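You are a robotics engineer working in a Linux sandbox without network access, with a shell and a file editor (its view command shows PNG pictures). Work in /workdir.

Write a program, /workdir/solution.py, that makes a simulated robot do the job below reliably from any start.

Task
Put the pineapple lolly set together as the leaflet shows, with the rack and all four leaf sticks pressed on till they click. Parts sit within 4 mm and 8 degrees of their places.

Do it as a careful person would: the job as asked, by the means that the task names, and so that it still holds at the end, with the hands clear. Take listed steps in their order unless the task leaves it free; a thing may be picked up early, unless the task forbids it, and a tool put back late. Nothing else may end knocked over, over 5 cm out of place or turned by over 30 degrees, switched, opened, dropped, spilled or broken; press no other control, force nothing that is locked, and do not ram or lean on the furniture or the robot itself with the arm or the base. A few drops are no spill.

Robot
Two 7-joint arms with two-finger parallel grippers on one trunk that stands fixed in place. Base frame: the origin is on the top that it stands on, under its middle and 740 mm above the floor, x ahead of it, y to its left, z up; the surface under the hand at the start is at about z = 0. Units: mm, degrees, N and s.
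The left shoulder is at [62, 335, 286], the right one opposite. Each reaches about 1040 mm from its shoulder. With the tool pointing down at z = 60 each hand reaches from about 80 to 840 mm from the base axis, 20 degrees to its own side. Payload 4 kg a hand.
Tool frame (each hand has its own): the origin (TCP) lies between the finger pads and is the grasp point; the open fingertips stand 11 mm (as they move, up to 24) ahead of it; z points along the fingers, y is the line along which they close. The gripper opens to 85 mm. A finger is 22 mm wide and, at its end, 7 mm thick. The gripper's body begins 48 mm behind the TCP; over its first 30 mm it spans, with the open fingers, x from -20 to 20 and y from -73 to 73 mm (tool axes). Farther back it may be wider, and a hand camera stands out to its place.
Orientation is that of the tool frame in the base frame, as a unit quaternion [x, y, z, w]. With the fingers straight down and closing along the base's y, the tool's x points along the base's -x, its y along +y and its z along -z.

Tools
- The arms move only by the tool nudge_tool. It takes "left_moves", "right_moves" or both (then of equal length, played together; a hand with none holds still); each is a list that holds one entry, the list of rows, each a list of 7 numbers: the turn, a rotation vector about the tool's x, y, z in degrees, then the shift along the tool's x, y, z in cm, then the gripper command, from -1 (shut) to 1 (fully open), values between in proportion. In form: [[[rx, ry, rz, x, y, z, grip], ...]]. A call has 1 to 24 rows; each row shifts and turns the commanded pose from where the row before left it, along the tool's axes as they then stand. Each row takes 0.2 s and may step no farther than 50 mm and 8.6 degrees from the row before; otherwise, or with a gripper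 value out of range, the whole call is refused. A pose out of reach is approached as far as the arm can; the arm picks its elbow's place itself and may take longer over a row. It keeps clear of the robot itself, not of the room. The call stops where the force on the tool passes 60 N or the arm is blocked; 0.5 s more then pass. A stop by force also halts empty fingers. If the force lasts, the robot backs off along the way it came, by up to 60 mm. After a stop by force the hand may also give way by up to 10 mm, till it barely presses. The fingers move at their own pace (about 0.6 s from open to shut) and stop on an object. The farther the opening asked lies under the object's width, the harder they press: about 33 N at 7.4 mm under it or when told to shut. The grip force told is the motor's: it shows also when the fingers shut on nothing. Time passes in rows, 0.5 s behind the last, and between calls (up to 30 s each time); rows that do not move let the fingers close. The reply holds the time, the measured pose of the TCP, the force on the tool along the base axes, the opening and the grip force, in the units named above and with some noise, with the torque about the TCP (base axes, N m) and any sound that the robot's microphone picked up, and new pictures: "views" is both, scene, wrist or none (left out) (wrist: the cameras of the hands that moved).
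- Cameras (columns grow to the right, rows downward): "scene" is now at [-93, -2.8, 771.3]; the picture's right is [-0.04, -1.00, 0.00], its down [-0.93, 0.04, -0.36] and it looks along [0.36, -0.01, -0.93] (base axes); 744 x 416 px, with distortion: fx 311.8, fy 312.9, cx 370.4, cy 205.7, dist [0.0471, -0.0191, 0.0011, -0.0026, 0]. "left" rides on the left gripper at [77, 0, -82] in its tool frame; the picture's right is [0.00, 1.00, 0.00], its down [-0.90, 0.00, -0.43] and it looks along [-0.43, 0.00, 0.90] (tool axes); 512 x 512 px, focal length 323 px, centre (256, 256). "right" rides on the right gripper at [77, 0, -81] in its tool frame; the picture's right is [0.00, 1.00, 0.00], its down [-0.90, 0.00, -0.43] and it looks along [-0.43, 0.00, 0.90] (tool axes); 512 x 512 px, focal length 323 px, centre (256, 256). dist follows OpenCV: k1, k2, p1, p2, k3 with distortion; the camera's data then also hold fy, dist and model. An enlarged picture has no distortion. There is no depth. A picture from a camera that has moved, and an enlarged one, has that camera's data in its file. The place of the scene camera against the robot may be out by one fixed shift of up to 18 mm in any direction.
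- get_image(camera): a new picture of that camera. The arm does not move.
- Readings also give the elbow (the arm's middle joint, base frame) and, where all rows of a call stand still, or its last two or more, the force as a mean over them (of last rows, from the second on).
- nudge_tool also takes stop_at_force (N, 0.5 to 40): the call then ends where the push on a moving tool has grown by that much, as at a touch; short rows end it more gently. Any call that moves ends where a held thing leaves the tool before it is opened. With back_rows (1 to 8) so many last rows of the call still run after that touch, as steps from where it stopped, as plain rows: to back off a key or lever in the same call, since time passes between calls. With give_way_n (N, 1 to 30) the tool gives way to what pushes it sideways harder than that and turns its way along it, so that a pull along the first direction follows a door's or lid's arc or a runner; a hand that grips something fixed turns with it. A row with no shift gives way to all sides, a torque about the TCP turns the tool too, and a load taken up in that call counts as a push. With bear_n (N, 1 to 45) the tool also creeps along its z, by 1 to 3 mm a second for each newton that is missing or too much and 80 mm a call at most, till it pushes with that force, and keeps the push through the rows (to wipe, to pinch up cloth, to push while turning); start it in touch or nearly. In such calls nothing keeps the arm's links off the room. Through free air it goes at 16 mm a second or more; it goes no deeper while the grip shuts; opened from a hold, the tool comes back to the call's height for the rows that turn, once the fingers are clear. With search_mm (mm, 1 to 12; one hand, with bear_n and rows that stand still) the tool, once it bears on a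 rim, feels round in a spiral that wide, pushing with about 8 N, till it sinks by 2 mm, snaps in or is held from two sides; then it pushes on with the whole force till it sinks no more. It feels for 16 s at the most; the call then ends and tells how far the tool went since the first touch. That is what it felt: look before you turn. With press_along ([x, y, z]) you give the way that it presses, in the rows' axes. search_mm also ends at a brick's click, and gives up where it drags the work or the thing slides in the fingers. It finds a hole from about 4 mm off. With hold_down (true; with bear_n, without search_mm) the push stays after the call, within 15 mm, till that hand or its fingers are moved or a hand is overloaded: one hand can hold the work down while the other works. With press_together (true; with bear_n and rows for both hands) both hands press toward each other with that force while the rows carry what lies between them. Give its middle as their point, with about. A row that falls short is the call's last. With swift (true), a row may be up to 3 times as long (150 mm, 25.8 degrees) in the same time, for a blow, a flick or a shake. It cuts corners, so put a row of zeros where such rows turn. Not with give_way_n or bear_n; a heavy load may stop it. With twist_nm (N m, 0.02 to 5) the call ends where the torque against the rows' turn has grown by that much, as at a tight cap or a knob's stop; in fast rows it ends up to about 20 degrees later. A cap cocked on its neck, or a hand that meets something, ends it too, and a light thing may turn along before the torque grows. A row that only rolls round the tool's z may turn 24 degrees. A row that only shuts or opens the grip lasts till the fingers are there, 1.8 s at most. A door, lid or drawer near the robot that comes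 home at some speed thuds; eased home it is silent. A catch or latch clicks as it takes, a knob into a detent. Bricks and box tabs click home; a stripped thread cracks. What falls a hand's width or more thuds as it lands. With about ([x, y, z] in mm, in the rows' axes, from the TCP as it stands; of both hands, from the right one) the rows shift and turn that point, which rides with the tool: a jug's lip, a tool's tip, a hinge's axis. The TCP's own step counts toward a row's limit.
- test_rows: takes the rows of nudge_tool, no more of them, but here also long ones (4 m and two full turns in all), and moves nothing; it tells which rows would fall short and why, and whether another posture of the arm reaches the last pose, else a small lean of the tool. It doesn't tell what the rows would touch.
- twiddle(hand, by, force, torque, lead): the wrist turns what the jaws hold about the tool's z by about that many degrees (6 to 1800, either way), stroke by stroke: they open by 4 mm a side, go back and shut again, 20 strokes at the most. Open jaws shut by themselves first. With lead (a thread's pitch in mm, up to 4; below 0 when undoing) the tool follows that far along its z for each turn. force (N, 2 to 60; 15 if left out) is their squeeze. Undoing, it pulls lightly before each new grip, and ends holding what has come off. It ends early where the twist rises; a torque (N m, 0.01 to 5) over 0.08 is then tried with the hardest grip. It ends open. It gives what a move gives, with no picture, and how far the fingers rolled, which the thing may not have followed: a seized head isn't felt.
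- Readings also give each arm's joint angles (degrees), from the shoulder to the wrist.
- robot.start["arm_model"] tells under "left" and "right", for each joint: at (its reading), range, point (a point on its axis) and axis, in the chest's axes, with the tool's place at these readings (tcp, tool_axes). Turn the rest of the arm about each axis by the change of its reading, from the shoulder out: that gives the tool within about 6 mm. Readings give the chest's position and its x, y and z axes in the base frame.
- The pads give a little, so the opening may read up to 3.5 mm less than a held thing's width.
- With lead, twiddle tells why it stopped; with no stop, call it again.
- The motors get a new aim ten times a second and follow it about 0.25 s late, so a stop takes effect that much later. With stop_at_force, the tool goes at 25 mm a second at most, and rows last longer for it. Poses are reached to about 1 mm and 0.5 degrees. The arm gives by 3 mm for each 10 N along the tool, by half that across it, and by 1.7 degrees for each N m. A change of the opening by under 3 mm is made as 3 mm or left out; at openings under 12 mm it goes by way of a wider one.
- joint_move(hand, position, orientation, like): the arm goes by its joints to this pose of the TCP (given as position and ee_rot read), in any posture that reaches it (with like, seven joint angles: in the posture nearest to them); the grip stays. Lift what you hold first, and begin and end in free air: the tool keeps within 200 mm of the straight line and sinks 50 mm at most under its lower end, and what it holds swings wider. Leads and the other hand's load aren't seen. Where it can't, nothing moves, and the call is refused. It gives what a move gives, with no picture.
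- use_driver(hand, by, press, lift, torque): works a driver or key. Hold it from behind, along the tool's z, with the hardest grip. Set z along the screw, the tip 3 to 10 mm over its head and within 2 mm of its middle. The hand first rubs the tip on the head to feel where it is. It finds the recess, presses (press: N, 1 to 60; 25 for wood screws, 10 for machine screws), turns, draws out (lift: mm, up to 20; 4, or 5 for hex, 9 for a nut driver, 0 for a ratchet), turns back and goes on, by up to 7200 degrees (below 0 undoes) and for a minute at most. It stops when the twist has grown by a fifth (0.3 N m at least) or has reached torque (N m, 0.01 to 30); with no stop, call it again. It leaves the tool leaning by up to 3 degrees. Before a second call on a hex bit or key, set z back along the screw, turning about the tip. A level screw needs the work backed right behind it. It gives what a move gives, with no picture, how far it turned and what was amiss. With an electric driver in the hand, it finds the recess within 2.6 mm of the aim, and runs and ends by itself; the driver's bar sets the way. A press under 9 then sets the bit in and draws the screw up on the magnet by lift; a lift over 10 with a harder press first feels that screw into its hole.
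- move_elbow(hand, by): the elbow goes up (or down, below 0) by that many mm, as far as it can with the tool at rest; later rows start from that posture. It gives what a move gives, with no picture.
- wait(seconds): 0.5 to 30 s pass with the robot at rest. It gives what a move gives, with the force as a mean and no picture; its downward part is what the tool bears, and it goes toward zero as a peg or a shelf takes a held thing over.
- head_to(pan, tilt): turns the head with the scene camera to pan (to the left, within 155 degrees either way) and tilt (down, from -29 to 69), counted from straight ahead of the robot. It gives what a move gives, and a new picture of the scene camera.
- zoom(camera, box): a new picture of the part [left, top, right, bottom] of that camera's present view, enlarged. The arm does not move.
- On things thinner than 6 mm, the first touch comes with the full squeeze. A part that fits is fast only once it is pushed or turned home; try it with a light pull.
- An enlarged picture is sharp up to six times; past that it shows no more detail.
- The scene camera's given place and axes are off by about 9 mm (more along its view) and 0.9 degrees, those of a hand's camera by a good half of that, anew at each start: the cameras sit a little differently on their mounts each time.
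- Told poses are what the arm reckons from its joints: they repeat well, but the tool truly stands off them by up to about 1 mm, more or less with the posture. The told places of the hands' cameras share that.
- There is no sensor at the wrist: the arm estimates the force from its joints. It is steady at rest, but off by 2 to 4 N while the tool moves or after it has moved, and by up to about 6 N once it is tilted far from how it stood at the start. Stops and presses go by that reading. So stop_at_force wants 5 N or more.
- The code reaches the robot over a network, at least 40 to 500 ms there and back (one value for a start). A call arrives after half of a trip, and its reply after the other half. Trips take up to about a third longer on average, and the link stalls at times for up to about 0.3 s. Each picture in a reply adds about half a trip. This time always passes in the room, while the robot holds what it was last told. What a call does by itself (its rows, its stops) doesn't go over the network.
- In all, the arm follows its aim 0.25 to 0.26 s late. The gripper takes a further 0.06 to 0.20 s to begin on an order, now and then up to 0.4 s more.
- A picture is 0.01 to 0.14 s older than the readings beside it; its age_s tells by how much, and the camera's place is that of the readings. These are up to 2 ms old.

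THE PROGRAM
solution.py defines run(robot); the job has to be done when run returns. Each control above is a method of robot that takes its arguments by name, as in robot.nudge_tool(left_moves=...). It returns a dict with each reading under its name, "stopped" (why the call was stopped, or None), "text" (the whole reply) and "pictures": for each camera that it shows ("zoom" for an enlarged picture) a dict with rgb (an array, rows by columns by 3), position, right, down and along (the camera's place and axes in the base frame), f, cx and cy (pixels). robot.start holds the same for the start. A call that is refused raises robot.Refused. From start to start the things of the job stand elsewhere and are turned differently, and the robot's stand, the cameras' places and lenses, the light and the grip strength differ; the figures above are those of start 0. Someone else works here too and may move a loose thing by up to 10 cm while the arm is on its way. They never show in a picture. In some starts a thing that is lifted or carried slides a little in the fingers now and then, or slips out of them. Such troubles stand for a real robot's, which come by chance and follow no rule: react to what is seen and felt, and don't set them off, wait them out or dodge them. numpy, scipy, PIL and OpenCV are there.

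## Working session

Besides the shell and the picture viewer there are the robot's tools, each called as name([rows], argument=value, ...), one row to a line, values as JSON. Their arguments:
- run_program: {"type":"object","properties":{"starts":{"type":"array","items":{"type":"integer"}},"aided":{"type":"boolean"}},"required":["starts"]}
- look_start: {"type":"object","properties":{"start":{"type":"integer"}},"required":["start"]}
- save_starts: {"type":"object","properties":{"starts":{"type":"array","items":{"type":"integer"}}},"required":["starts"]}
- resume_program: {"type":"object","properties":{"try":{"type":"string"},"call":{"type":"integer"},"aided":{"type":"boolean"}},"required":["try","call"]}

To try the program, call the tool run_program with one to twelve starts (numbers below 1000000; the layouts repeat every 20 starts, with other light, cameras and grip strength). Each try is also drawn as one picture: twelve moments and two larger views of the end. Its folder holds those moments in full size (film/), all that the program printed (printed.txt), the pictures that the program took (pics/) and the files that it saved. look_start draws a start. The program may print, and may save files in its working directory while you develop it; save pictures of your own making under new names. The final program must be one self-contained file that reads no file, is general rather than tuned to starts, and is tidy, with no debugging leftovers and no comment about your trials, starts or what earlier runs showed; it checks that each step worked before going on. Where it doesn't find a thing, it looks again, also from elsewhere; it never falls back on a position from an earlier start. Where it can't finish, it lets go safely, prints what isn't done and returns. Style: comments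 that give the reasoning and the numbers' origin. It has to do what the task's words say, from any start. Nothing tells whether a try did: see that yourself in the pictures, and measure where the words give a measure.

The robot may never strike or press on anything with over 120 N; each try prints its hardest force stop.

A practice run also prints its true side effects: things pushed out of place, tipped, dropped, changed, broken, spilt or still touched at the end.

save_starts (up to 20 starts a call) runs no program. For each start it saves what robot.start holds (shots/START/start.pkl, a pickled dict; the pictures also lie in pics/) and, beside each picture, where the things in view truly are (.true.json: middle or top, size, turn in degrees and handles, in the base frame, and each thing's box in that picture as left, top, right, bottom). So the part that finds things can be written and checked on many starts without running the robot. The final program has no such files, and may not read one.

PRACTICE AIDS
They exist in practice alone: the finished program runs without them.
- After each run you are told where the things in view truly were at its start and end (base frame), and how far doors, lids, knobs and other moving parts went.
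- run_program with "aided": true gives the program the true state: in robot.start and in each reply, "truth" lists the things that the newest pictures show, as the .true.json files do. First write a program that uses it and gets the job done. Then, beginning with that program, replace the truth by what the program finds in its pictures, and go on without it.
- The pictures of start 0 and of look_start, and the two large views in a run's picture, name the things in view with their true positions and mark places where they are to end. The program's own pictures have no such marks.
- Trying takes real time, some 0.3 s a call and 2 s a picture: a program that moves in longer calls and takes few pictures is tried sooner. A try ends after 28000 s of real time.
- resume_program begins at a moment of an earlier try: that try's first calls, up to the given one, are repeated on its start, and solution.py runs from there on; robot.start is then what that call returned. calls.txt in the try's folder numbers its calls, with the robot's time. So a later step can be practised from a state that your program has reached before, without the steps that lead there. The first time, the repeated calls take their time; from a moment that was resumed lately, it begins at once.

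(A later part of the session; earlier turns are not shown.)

run_program(starts=[612340,183921,947602,530183,276464,809745,358026,724307,91588,465869,637150,202431])

```text
start 612340: the program ran to its end; ended at 357 s after 207 calls; force stops 0; side effects: none; picture: runs/051_start612340/film.png
truly, at the start (base frame, mm): lolly stand middle [277.0, -1.0, 35.0], turned -91.0 degrees; lolly mould middle [180.0, 255.0, 40.0], turned -90.0 degrees; lolly mould middle [179.0, 165.0, 40.0], turned -90.0 degrees; lolly mould middle [179.0, -170.0, 40.0], turned -91.0 degrees; lolly mould middle [178.0, -260.0, 40.0], turned -91.0 degrees; lolly rack middle [312.0, 209.0, 16.0], turned -75.0 degrees; leaf stick middle [359.0, -157.0, 56.0], turned -91.0 degrees; leaf stick middle [357.0, -277.0, 56.0], turned -91.0 degrees; leaf stick middle [281.0, -156.0, 56.0], turned -91.0 degrees; leaf stick middle [279.0, -276.0, 56.0], turned -91.0 degrees; leaflet middle [525.0, -105.0, 133.0], turned -91.0 degrees; baking tray middle [268.0, -216.0, 29.0], turned -91.0 degrees
truly, at the end (base frame, mm): lolly stand middle [276.0, -1.0, 35.0], turned -91.0 degrees; lolly mould middle [244.0, 32.0, 45.0], turned -115.0 degrees; lolly mould middle [309.0, 31.0, 45.0], turned -71.0 degrees; lolly mould middle [242.0, -33.0, 45.0], turned -71.0 degrees; lolly mould middle [307.0, -35.0, 45.0], turned -101.0 degrees; lolly rack middle [276.0, -1.0, 56.0], turned -91.0 degrees; leaf stick middle [309.0, 31.0, 73.0], turned -65.0 degrees; leaf stick middle [242.0, -33.0, 73.0], turned -41.0 degrees; leaf stick middle [244.0, 32.0, 73.0], turned -52.0 degrees; leaf stick middle [307.0, -35.0, 73.0], turned -9.0 degrees; baking tray middle [269.0, -216.0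, 29.0], turned -91.0 degrees; baking tray middle [270.0, 209.0, 6.0], turned -90.0 degrees; leaflet middle [525.0, -105.0, 133.0], turned -91.0 degrees

start 183921: the program ran to its end; ended at 419 s after 206 calls; force stops 0; side effects: none; picture: runs/051_start183921/film.png
truly, at the start (base frame, mm): lolly stand middle [288.0, -19.0, 35.0], turned -177.0 degrees; lolly mould middle [173.0, 255.0, 40.0], turned -88.0 degrees; lolly mould middle [177.0, 165.0, 40.0], turned -88.0 degrees; lolly mould middle [180.0, -180.0, 40.0], turned -89.0 degrees; lolly mould middle [182.0, -270.0, 40.0], turned -89.0 degrees; lolly rack middle [307.0, 215.0, 16.0], turned -73.0 degrees; leaf stick middle [360.0, -162.0, 56.0], turned -89.0 degrees; leaf stick middle [362.0, -282.0, 56.0], turned -89.0 degrees; leaf stick middle [282.0, -164.0, 56.0], turned -89.0 degrees; leaf stick middle [284.0, -283.0, 56.0], turned -89.0 degrees; leaflet middle [543.0, 4.0, 133.0], turned -91.0 degrees; baking tray middle [265.0, 213.0, 6.0], turned -88.0 degrees; baking tray middle [271.0, -224.0, 29.0], turned -89.0 degrees
truly, at the end (base frame, mm): lolly stand middle [287.0, -20.0, 35.0], turned -177.0 degrees; lolly mould middle [318.0, 14.0, 45.0], turned -74.0 degrees; lolly mould middle [252.0, 11.0, 45.0], turned -89.0 degrees; lolly mould middle [321.0, -50.0, 45.0], turned -111.0 degrees; lolly mould middle [256.0, -54.0, 45.0], turned -79.0 degrees; lolly rack middle [287.0, -20.0, 56.0], turned -87.0 degrees; leaf stick middle [318.0, 14.0, 73.0], turned -66.0 degrees; leaf stick middle [321.0, -50.0, 73.0], turned -52.0 degrees; leaf stick middle [252.0, 11.0, 73.0], turned -52.0 degrees; leaf stick middle [256.0, -54.0, 73.0], turned -2.0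 degrees; baking tray middle [271.0, -224.0, 29.0], turned -89.0 degrees; baking tray middle [265.0, 213.0, 6.0], turned -88.0 degrees

start 947602: the program ran to its end; ended at 397 s after 226 calls; force stops 0; side effects: none; picture: runs/051_start947602/film.png
truly, at the start (base frame, mm): lolly stand middle [255.0, 34.0, 35.0], turned -20.0 degrees; lolly mould middle [233.0, 300.0, 40.0], turned -90.0 degrees; lolly mould middle [233.0, 210.0, 40.0], turned -90.0 degrees; lolly mould middle [224.0, -159.0, 40.0], turned -87.0 degrees; lolly mould middle [228.0, -249.0, 40.0], turned -87.0 degrees; lolly rack middle [365.0, 255.0, 16.0], turned -75.0 degrees; leaf stick middle [404.0, -136.0, 56.0], turned -87.0 degrees; leaf stick middle [409.0, -256.0, 56.0], turned -87.0 degrees; leaf stick middle [326.0, -139.0, 56.0], turned -87.0 degrees; leaf stick middle [331.0, -259.0, 56.0], turned -87.0 degrees; leaflet middle [579.0, 27.0, 133.0], turned -88.0 degrees; baking tray middle [323.0, 255.0, 6.0], turned -90.0 degrees; baking tray middle [316.0, -200.0, 29.0], turned -87.0 degrees
truly, at the end (base frame, mm): lolly stand middle [255.0, 34.0, 35.0], turned -21.0 degrees; lolly mould middle [237.0, 76.0, 45.0], turned -146.0 degrees; lolly mould middle [297.0, 52.0, 45.0], turned -107.0 degrees; lolly mould middle [213.0, 16.0, 45.0], turned -67.0 degrees; lolly mould middle [273.0, -7.0, 45.0], turned -103.0 degrees; lolly rack middle [255.0, 34.0, 56.0], turned -111.0 degrees; leaf stick middle [237.0, 76.0, 73.0], turned -51.0 degrees; leaf stick middle [213.0, 16.0, 73.0], turned -19.0 degrees; leaf stick middle [297.0, 52.0, 73.0], turned -65.0 degrees; leaf stick middle [273.0, -7.0, 73.0], turned -32.0 degrees; baking tray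 middle [316.0, -201.0, 29.0], turned -88.0 degrees; baking tray middle [323.0, 255.0, 6.0], turned -90.0 degrees

start 530183: the program ran to its end; ended at 379 s after 207 calls; force stops 0; side effects: none; picture: runs/051_start530183/film.png
truly, at the start (base frame, mm): lolly stand middle [255.0, 165.0, 35.0], turned -90.0 degrees; lolly mould middle [178.0, 418.0, 40.0], turned -90.0 degrees; lolly mould middle [178.0, 328.0, 40.0], turned -90.0 degrees; lolly mould middle [183.0, -40.0, 40.0], turned -90.0 degrees; lolly mould middle [183.0, -130.0, 40.0], turned -90.0 degrees; lolly rack middle [310.0, 373.0, 16.0], turned -75.0 degrees; leaf stick middle [363.0, -25.0, 56.0], turned -90.0 degrees; leaf stick middle [363.0, -145.0, 56.0], turned -90.0 degrees; leaf stick middle [285.0, -25.0, 56.0], turned -90.0 degrees; leaf stick middle [285.0, -145.0, 56.0], turned -90.0 degrees; leaflet middle [529.0, 135.0, 133.0], turned -91.0 degrees; baking tray middle [273.0, -85.0, 29.0], turned -90.0 degrees; baking tray middle [268.0, 373.0, 6.0], turned -90.0 degrees
truly, at the end (base frame, mm): lolly stand middle [256.0, 166.0, 35.0], turned -90.0 degrees; lolly mould middle [290.0, 198.0, 45.0], turned -157.0 degrees; lolly mould middle [225.0, 199.0, 45.0], turned -113.0 degrees; lolly mould middle [289.0, 134.0, 45.0], turned -152.0 degrees; lolly mould middle [225.0, 134.0, 45.0], turned -62.0 degrees; lolly rack middle [256.0, 166.0, 56.0], turned -90.0 degrees; leaf stick middle [225.0, 199.0, 73.0], turned -77.0 degrees; leaf stick middle [225.0, 134.0, 73.0], turned -50.0 degrees; leaf stick middle [290.0, 198.0, 73.0], turned -78.0 degrees; leaf stick middle [289.0, 134.0, 73.0], turned -55.0 degrees; baking tray middle [268.0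, 373.0, 6.0], turned -90.0 degrees; baking tray middle [273.0, -84.0, 29.0], turned -90.0 degrees

start 276464: the program ran to its end; ended at 372 s after 209 calls; force stops 0; side effects: none; picture: runs/051_start276464/film.png
truly, at the start (base frame, mm): lolly stand middle [318.0, -23.0, 35.0], turned 73.0 degrees; lolly mould middle [183.0, 250.0, 40.0], turned -90.0 degrees; lolly mould middle [183.0, 160.0, 40.0], turned -90.0 degrees; lolly mould middle [174.0, -208.0, 40.0], turned -90.0 degrees; lolly mould middle [173.0, -298.0, 40.0], turned -90.0 degrees; lolly rack middle [315.0, 205.0, 16.0], turned -75.0 degrees; leaf stick middle [354.0, -194.0, 56.0], turned -90.0 degrees; leaf stick middle [353.0, -314.0, 56.0], turned -90.0 degrees; leaf stick middle [276.0, -193.0, 56.0], turned -90.0 degrees; leaf stick middle [275.0, -313.0, 56.0], turned -90.0 degrees; leaflet middle [539.0, -32.0, 133.0], turned -91.0 degrees; baking tray middle [264.0, -253.0, 29.0], turned -90.0 degrees; baking tray middle [273.0, 205.0, 6.0], turned -90.0 degrees
truly, at the end (base frame, mm): lolly stand middle [318.0, -23.0, 35.0], turned 74.0 degrees; lolly mould middle [296.0, 18.0, 45.0], turned -108.0 degrees; lolly mould middle [358.0, 0.0, 45.0], turned -82.0 degrees; lolly mould middle [278.0, -45.0, 45.0], turned -82.0 degrees; lolly mould middle [342.0, -63.0, 45.0], turned -109.0 degrees; lolly rack middle [318.0, -23.0, 56.0], turned -106.0 degrees; leaf stick middle [358.0, 0.0, 73.0], turned -68.0 degrees; leaf stick middle [342.0, -63.0, 73.0], turned -35.0 degrees; leaf stick middle [296.0, 18.0, 73.0], turned -34.0 degrees; leaf stick middle [278.0, -45.0, 73.0], turned 3.0 degrees; baking tray middle [263.0, -254.0, 29.0], turned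 -90.0 degrees; baking tray middle [273.0, 205.0, 6.0], turned -90.0 degrees; leaflet middle [539.0, -32.0, 133.0], turned -91.0 degrees

start 809745: the program ran to its end; ended at 345 s after 207 calls; force stops 0; side effects: none; picture: runs/051_start809745/film.png
truly, at the start (base frame, mm): lolly stand middle [392.0, 125.0, 35.0], turned -174.0 degrees; lolly mould middle [233.0, 400.0, 40.0], turned -90.0 degrees; lolly mould middle [233.0, 310.0, 40.0], turned -90.0 degrees; lolly mould middle [224.0, -54.0, 40.0], turned -88.0 degrees; lolly mould middle [227.0, -144.0, 40.0], turned -88.0 degrees; lolly rack middle [365.0, 355.0, 16.0], turned -75.0 degrees; leaf stick middle [403.0, -34.0, 56.0], turned -88.0 degrees; leaf stick middle [407.0, -153.0, 56.0], turned -88.0 degrees; leaf stick middle [325.0, -36.0, 56.0], turned -88.0 degrees; leaf stick middle [329.0, -156.0, 56.0], turned -88.0 degrees; leaflet middle [590.0, 46.0, 133.0], turned -90.0 degrees; baking tray middle [323.0, 355.0, 6.0], turned -90.0 degrees; baking tray middle [315.0, -96.0, 29.0], turned -88.0 degrees
truly, at the end (base frame, mm): lolly stand middle [392.0, 124.0, 35.0], turned -174.0 degrees; lolly mould middle [422.0, 160.0, 45.0], turned -137.0 degrees; lolly mould middle [356.0, 154.0, 45.0], turned -124.0 degrees; lolly mould middle [429.0, 95.0, 45.0], turned -129.0 degrees; lolly mould middle [363.0, 89.0, 45.0], turned -56.0 degrees; lolly rack middle [392.0, 124.0, 56.0], turned -84.0 degrees; leaf stick middle [422.0, 160.0, 73.0], turned -75.0 degrees; leaf stick middle [429.0, 95.0, 73.0], turned -71.0 degrees; leaf stick middle [356.0, 154.0, 73.0], turned -89.0 degrees; leaf stick middle [363.0, 89.0, 73.0], turned -67.0 degrees; baking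 tray middle [323.0, 355.0, 6.0], turned -90.0 degrees; baking tray middle [315.0, -96.0, 29.0], turned -88.0 degrees

start 358026: the program ran to its end; ended at 367 s after 208 calls; force stops 0; side effects: none; picture: runs/051_start358026/film.png
truly, at the start (base frame, mm): lolly stand middle [195.0, 52.0, 35.0], turned 9.0 degrees; lolly mould middle [223.0, 318.0, 40.0], turned -86.0 degrees; lolly mould middle [229.0, 228.0, 40.0], turned -86.0 degrees; lolly mould middle [233.0, -140.0, 40.0], turned -90.0 degrees; lolly mould middle [233.0, -230.0, 40.0], turned -90.0 degrees; lolly rack middle [358.0, 282.0, 16.0], turned -71.0 degrees; leaf stick middle [413.0, -125.0, 56.0], turned -90.0 degrees; leaf stick middle [413.0, -245.0, 56.0], turned -90.0 degrees; leaf stick middle [335.0, -125.0, 56.0], turned -90.0 degrees; leaf stick middle [335.0, -245.0, 56.0], turned -90.0 degrees; leaflet middle [588.0, 63.0, 133.0], turned -89.0 degrees; baking tray middle [323.0, -185.0, 29.0], turned -90.0 degrees; baking tray middle [316.0, 279.0, 6.0], turned -86.0 degrees
truly, at the end (base frame, mm): lolly stand middle [193.0, 53.0, 35.0], turned 9.0 degrees; lolly mould middle [219.0, 91.0, 45.0], turned -92.0 degrees; lolly mould middle [156.0, 80.0, 45.0], turned -124.0 degrees; lolly mould middle [231.0, 26.0, 45.0], turned -119.0 degrees; lolly mould middle [165.0, 16.0, 45.0], turned -32.0 degrees; lolly rack middle [193.0, 53.0, 56.0], turned -81.0 degrees; leaf stick middle [156.0, 80.0, 73.0], turned -88.0 degrees; leaf stick middle [231.0, 26.0, 73.0], turned -39.0 degrees; leaf stick middle [219.0, 91.0, 73.0], turned -58.0 degrees; leaf stick middle [165.0, 16.0, 73.0], turned 7.0 degrees; baking tray middle [323.0, -185.0,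 29.0], turned -90.0 degrees; baking tray middle [316.0, 279.0, 6.0], turned -86.0 degrees

start 724307: the program ran to its end; ended at 360 s after 206 calls; force stops 0; side effects: none; picture: runs/051_start724307/film.png
truly, at the start (base frame, mm): lolly stand middle [269.0, -23.0, 35.0], turned -90.0 degrees; lolly mould middle [177.0, 250.0, 40.0], turned -91.0 degrees; lolly mould middle [176.0, 160.0, 40.0], turned -91.0 degrees; lolly mould middle [183.0, -190.0, 40.0], turned -90.0 degrees; lolly mould middle [183.0, -280.0, 40.0], turned -90.0 degrees; lolly rack middle [308.0, 202.0, 16.0], turned -76.0 degrees; leaf stick middle [363.0, -175.0, 56.0], turned -90.0 degrees; leaf stick middle [363.0, -295.0, 56.0], turned -90.0 degrees; leaf stick middle [285.0, -175.0, 56.0], turned -90.0 degrees; leaf stick middle [285.0, -295.0, 56.0], turned -90.0 degrees; leaflet middle [526.0, 85.0, 133.0], turned -91.0 degrees; baking tray middle [273.0, -235.0, 29.0], turned -90.0 degrees; baking tray middle [266.0, 203.0, 6.0], turned -91.0 degrees
truly, at the end (base frame, mm): lolly stand middle [269.0, -22.0, 35.0], turned -90.0 degrees; lolly mould middle [302.0, 9.0, 45.0], turned -80.0 degrees; lolly mould middle [237.0, 10.0, 45.0], turned -95.0 degrees; lolly mould middle [300.0, -56.0, 45.0], turned -107.0 degrees; lolly mould middle [236.0, -55.0, 45.0], turned -42.0 degrees; lolly rack middle [269.0, -22.0, 56.0], turned -91.0 degrees; leaf stick middle [302.0, 9.0, 73.0], turned -63.0 degrees; leaf stick middle [300.0, -56.0, 73.0], turned -47.0 degrees; leaf stick middle [237.0, 10.0, 73.0], turned -48.0 degrees; leaf stick middle [236.0, -55.0, 73.0], turned 3.0 degrees; baking tray middle [273.0, -235.0, 29.0], turned -90.0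 degrees; baking tray middle [266.0, 203.0, 6.0], turned -91.0 degrees; leaflet middle [526.0, 85.0, 133.0], turned -91.0 degrees

start 91588: the program ran to its end; ended at 398 s after 209 calls; force stops 0; side effects: none; picture: runs/051_start91588/film.png
truly, at the start (base frame, mm): lolly stand middle [305.0, -10.0, 35.0], turned -79.0 degrees; lolly mould middle [182.0, 252.0, 40.0], turned -90.0 degrees; lolly mould middle [181.0, 162.0, 40.0], turned -90.0 degrees; lolly mould middle [178.0, -216.0, 40.0], turned -93.0 degrees; lolly mould middle [174.0, -306.0, 40.0], turned -93.0 degrees; lolly rack middle [314.0, 207.0, 16.0], turned -75.0 degrees; leaf stick middle [359.0, -211.0, 56.0], turned -93.0 degrees; leaf stick middle [353.0, -330.0, 56.0], turned -93.0 degrees; leaf stick middle [281.0, -207.0, 56.0], turned -93.0 degrees; leaf stick middle [275.0, -326.0, 56.0], turned -93.0 degrees; leaflet middle [531.0, -65.0, 133.0], turned -90.0 degrees; baking tray middle [266.0, -266.0, 29.0], turned -93.0 degrees; baking tray middle [272.0, 207.0, 6.0], turned -90.0 degrees
truly, at the end (base frame, mm): lolly stand middle [305.0, -10.0, 35.0], turned -79.0 degrees; lolly mould middle [331.0, 28.0, 45.0], turned -75.0 degrees; lolly mould middle [268.0, 16.0, 45.0], turned -92.0 degrees; lolly mould middle [343.0, -36.0, 45.0], turned -121.0 degrees; lolly mould middle [280.0, -47.0, 45.0], turned 36.0 degrees; lolly rack middle [305.0, -10.0, 56.0], turned -79.0 degrees; leaf stick middle [268.0, 16.0, 73.0], turned -57.0 degrees; leaf stick middle [280.0, -47.0, 73.0], turned -26.0 degrees; leaf stick middle [331.0, 28.0, 73.0], turned -38.0 degrees; leaf stick middle [343.0, -36.0, 73.0], turned -4.0 degrees; baking tray middle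 [266.0, -265.0, 29.0], turned -93.0 degrees; baking tray middle [272.0, 207.0, 6.0], turned -90.0 degrees; leaflet middle [531.0, -65.0, 133.0], turned -90.0 degrees

start 465869: the program ran to its end; ended at 345 s after 206 calls; force stops 0; side effects: none; picture: runs/051_start465869/film.png
truly, at the start (base frame, mm): lolly stand middle [274.0, 7.0, 35.0], turned -94.0 degrees; lolly mould middle [178.0, 267.0, 40.0], turned -92.0 degrees; lolly mould middle [174.0, 177.0, 40.0], turned -92.0 degrees; lolly mould middle [180.0, -177.0, 40.0], turned -90.0 degrees; lolly mould middle [179.0, -267.0, 40.0], turned -90.0 degrees; lolly rack middle [308.0, 217.0, 16.0], turned -77.0 degrees; leaf stick middle [360.0, -163.0, 56.0], turned -90.0 degrees; leaf stick middle [359.0, -283.0, 56.0], turned -90.0 degrees; leaf stick middle [282.0, -163.0, 56.0], turned -90.0 degrees; leaf stick middle [281.0, -283.0, 56.0], turned -90.0 degrees; leaflet middle [536.0, -10.0, 133.0], turned -89.0 degrees; baking tray middle [270.0, -222.0, 29.0], turned -90.0 degrees; baking tray middle [266.0, 218.0, 6.0], turned -92.0 degrees
truly, at the end (base frame, mm): lolly stand middle [274.0, 6.0, 35.0], turned -95.0 degrees; lolly mould middle [246.0, 42.0, 45.0], turned -120.0 degrees; lolly mould middle [309.0, 37.0, 45.0], turned -71.0 degrees; lolly mould middle [240.0, -22.0, 45.0], turned -67.0 degrees; lolly mould middle [304.0, -28.0, 45.0], turned -98.0 degrees; lolly rack middle [274.0, 6.0, 56.0], turned -95.0 degrees; leaf stick middle [309.0, 37.0, 73.0], turned -64.0 degrees; leaf stick middle [304.0, -28.0, 73.0], turned -49.0 degrees; leaf stick middle [246.0, 42.0, 73.0], turned -50.0 degrees; leaf stick middle [240.0, -22.0, 73.0], turned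 1.0 degrees; baking tray middle [270.0, -222.0, 29.0], turned -90.0 degrees; baking tray middle [266.0, 218.0, 6.0], turned -92.0 degrees; leaflet middle [536.0, -10.0, 133.0], turned -89.0 degrees

start 637150: the program ran to its end; ended at 385 s after 208 calls; force stops 0; side effects: none; picture: runs/051_start637150/film.png
truly, at the start (base frame, mm): lolly stand middle [225.0, 85.0, 35.0], turned -90.0 degrees; lolly mould middle [183.0, 350.0, 40.0], turned -90.0 degrees; lolly mould middle [183.0, 260.0, 40.0], turned -90.0 degrees; lolly mould middle [178.0, -79.0, 40.0], turned -89.0 degrees; lolly mould middle [180.0, -169.0, 40.0], turned -89.0 degrees; lolly rack middle [315.0, 305.0, 16.0], turned -75.0 degrees; leaf stick middle [358.0, -60.0, 56.0], turned -89.0 degrees; leaf stick middle [361.0, -180.0, 56.0], turned -89.0 degrees; leaf stick middle [280.0, -62.0, 56.0], turned -89.0 degrees; leaf stick middle [283.0, -182.0, 56.0], turned -89.0 degrees; leaflet middle [525.0, 137.0, 133.0], turned -90.0 degrees; baking tray middle [273.0, 305.0, 6.0], turned -90.0 degrees; baking tray middle [269.0, -122.0, 29.0], turned -89.0 degrees
truly, at the end (base frame, mm): lolly stand middle [225.0, 85.0, 35.0], turned -89.0 degrees; lolly mould middle [258.0, 118.0, 45.0], turned -129.0 degrees; lolly mould middle [191.0, 116.0, 45.0], turned -117.0 degrees; lolly mould middle [257.0, 53.0, 45.0], turned -152.0 degrees; lolly mould middle [192.0, 52.0, 45.0], turned -79.0 degrees; lolly rack middle [225.0, 85.0, 56.0], turned -89.0 degrees; leaf stick middle [258.0, 118.0, 73.0], turned -57.0 degrees; leaf stick middle [257.0, 53.0, 73.0], turned -53.0 degrees; leaf stick middle [191.0, 116.0, 73.0], turned -76.0 degrees; leaf stick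 middle [192.0, 52.0, 73.0], turned -82.0 degrees; baking tray middle [273.0, 305.0, 6.0], turned -90.0 degrees; baking tray middle [269.0, -122.0, 29.0], turned -89.0 degrees; leaflet middle [525.0, 137.0, 133.0], turned -90.0 degrees

start 202431: the program ran to its end; ended at 357 s after 207 calls; force stops 0; side effects: none; picture: runs/051_start202431/film.png
truly, at the start (base frame, mm): lolly stand middle [222.0, 26.0, 35.0], turned -97.0 degrees; lolly mould middle [223.0, 292.0, 40.0], turned -88.0 degrees; lolly mould middle [226.0, 202.0, 40.0], turned -88.0 degrees; lolly mould middle [233.0, -140.0, 40.0], turned -90.0 degrees; lolly mould middle [233.0, -230.0, 40.0], turned -90.0 degrees; lolly rack middle [357.0, 251.0, 16.0], turned -73.0 degrees; leaf stick middle [413.0, -125.0, 56.0], turned -90.0 degrees; leaf stick middle [413.0, -245.0, 56.0], turned -90.0 degrees; leaf stick middle [335.0, -125.0, 56.0], turned -90.0 degrees; leaf stick middle [335.0, -245.0, 56.0], turned -90.0 degrees; leaflet middle [573.0, 35.0, 133.0], turned -90.0 degrees; baking tray middle [323.0, -185.0, 29.0], turned -90.0 degrees; baking tray middle [315.0, 250.0, 6.0], turned -88.0 degrees
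truly, at the end (base frame, mm): lolly stand middle [218.0, 25.0, 35.0], turned -96.0 degrees; lolly mould middle [189.0, 61.0, 45.0], turned -122.0 degrees; lolly mould middle [254.0, 54.0, 45.0], turned -90.0 degrees; lolly mould middle [181.0, -4.0, 45.0], turned -68.0 degrees; lolly mould middle [246.0, -10.0, 45.0], turned -90.0 degrees; lolly rack middle [218.0, 25.0, 56.0], turned -96.0 degrees; leaf stick middle [189.0, 61.0, 73.0], turned -94.0 degrees; leaf stick middle [181.0, -4.0, 73.0], turned -20.0 degrees; leaf stick middle [254.0, 54.0, 73.0], turned -63.0 degrees; leaf stick middle [246.0, -10.0, 73.0], turned -32.0 degrees; baking tray middle [323.0, -185.0, 29.0], turned -90.0 degrees; baking tray middle [315.0, 250.0, 6.0], turned -88.0 degrees
```

```bash
cd /workdir && for d in runs/051_*; do echo "$d head_to=$(grep -c head_to $d/calls.txt) printed=[$(cat $d/printed.txt)]"; done; ls runs/051_start947602 runs/051_start947602/film; grep -n "head_to" runs/051_start947602/calls.txt
python3 - <<'E'
import numpy as np
R={612340:((276,-1,-91),[(244,32),(309,31),(242,-33),(307,-35)]),183921:((287,-20,-87),[(318,14),(252,11),(321,-50),(256,-54)]),
947602:((255,34,-111),[(237,76),(297,52),(213,16),(273,-7)]),530183:((256,166,-90),[(290,198),(225,199),(289,134),(225,134)]),
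276464:((318,-23,-106),[(296,18),(358,0),(278,-45),(342,-63)]),809745:((392,124,-84),[(422,160),(356,154),(429,95),(363,89)]),
358026:((193,53,-81),[(219,91),(156,80),(231,26),(165,16)]),724307:((269,-22,-91),[(302,9),(237,10),(300,-56),(236,-55)]),
91588:((305,-10,-79),[(331,28),(268,16),(343,-36),(280,-47)]),465869:((274,6,-95),[(246,42),(309,37),(240,-22),(304,-28)]),
637150:((225,85,-89),[(258,118),(191,116),(257,53),(192,52)]),202431:((218,25,-96),[(189,61),(254,54),(181,-4),(246,-10)])}
for k,((x,y,a),P) in R.items():
    t=np.radians(a+45+90*np.arange(4)); H=np.c_[x+46*np.cos(t),y+46*np.sin(t)]
    print(k,[round(float(np.linalg.norm(H-p,axis=1).min()),1) for p in P])
E
```

```text
runs/051_start183921 head_to=1 printed=[]
runs/051_start202431 head_to=1 printed=[]
runs/051_start276464 head_to=1 printed=[]
runs/051_start358026 head_to=1 printed=[]
runs/051_start465869 head_to=1 printed=[]
runs/051_start530183 head_to=1 printed=[]
runs/051_start612340 head_to=1 printed=[]
runs/051_start637150 head_to=1 printed=[]
runs/051_start724307 head_to=1 printed=[]
runs/051_start809745 head_to=1 printed=[]
runs/051_start91588 head_to=1 printed=[]
runs/051_start947602 head_to=2 printed=[]
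runs/051_start947602:
calls.txt
film
film.png
pics
printed.txt
solution.py

runs/051_start947602/film:
00_0s.png
01_22s.png
02_47s.png
03_69s.png
04_102s.png
05_116s.png
06_148s.png
07_176s.png
08_224s.png
09_279s.png
10_328s.png
11_397s.png
6:6 10.6 s head_to
69:69 115.7 s head_to
612340 [0.1, 0.1, 0.9, 1.3]
183921 [0.3, 0.8, 0.8, 0.3]
947602 [0.7, 0.7, 0.7, 1.2]
530183 [1.6, 1.6, 0.7, 1.6]
276464 [0.8, 0.7, 0.4, 1.7]
809745 [1.1, 1.1, 1.3, 0.8]
358026 [1.3, 0.2, 0.8, 1.0]
724307 [1.0, 1.1, 1.3, 1.0]
91588 [0.3, 1.2, 0.3, 1.3]
465869 [1.7, 1.5, 2.0, 1.3]
637150 [1.0, 1.3, 1.1, 1.0]
202431 [0.3, 0.3, 1.3, 1.2]
```

View /workdir/runs/051_start947602/film.png

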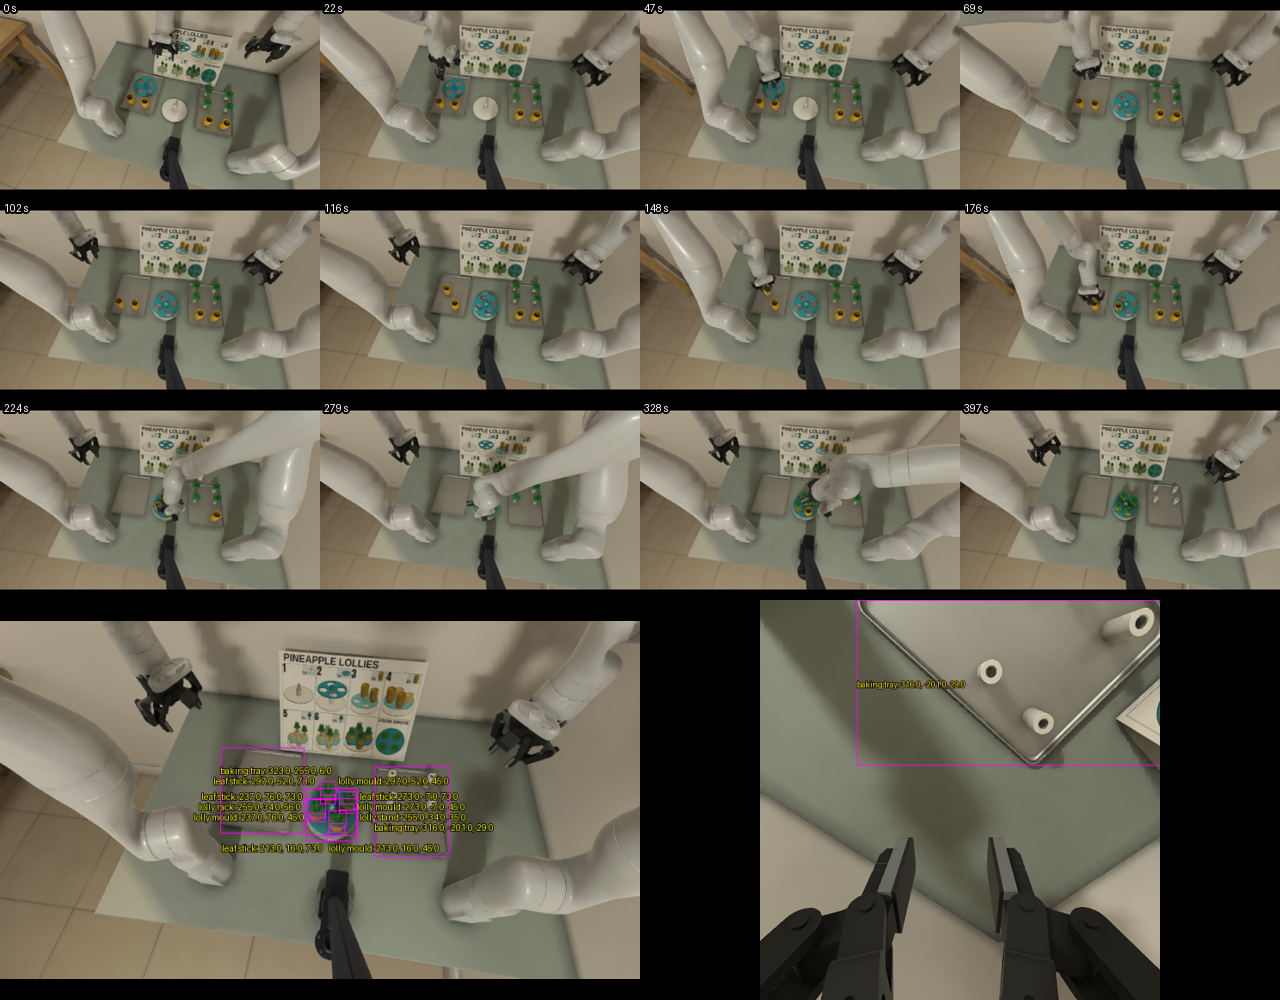

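```bash
cd /workdir && cat > tmp/leafmove.py <<'E'
import sys,glob,cv2,numpy as np,json
for d in sorted(glob.glob(f'/workdir/runs/{sys.argv[1]}_*')):
    fs=sorted(glob.glob(d+'/pics/*_scene.png'))
    film=sorted(glob.glob(d+'/film/*.png'))
    a,b=cv2.imread(film[1],0),cv2.imread(film[-1],0)
    orb=cv2.SIFT_create(); ka,da=orb.detectAndCompute(a,None); kb,db=orb.detectAndCompute(b,None)
    m=[x for x,y in cv2.BFMatcher().knnMatch(da,db,k=2) if x.distance<.6*y.distance]
    P=np.array([ka[x.queryIdx].pt for x in m]); Q=np.array([kb[x.trainIdx].pt for x in m])
    h,w=a.shape; s=(P[:,1]<.42*h)&(abs(P[:,0]-w*.52)<.2*w)
    print(d[-18:],a.shape,'matches on the leaflet',s.sum(),'median shift px',np.median(np.linalg.norm(P-Q,axis=1)[s]).round(2))
E
python3 tmp/leafmove.py 051
```

```text
ns/051_start183921 (400, 640) matches on the leaflet 92 median shift px 0.21
ns/051_start202431 (400, 640) matches on the leaflet 104 median shift px 0.25
ns/051_start276464 (400, 640) matches on the leaflet 93 median shift px 0.24
ns/051_start358026 (400, 640) matches on the leaflet 145 median shift px 0.19
ns/051_start465869 (400, 640) matches on the leaflet 115 median shift px 0.19
ns/051_start530183 (400, 640) matches on the leaflet 117 median shift px 0.21
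ns/051_start612340 (400, 640) matches on the leaflet 198 median shift px 0.03
ns/051_start637150 (400, 640) matches on the leaflet 95 median shift px 0.18
ns/051_start724307 (400, 640) matches on the leaflet 60 median shift px 0.26
ns/051_start809745 (400, 640) matches on the leaflet 88 median shift px 0.24
uns/051_start91588 (400, 640) matches on the leaflet 122 median shift px 0.18
ns/051_start947602 (400, 640) matches on the leaflet 123 median shift px 0.24
```

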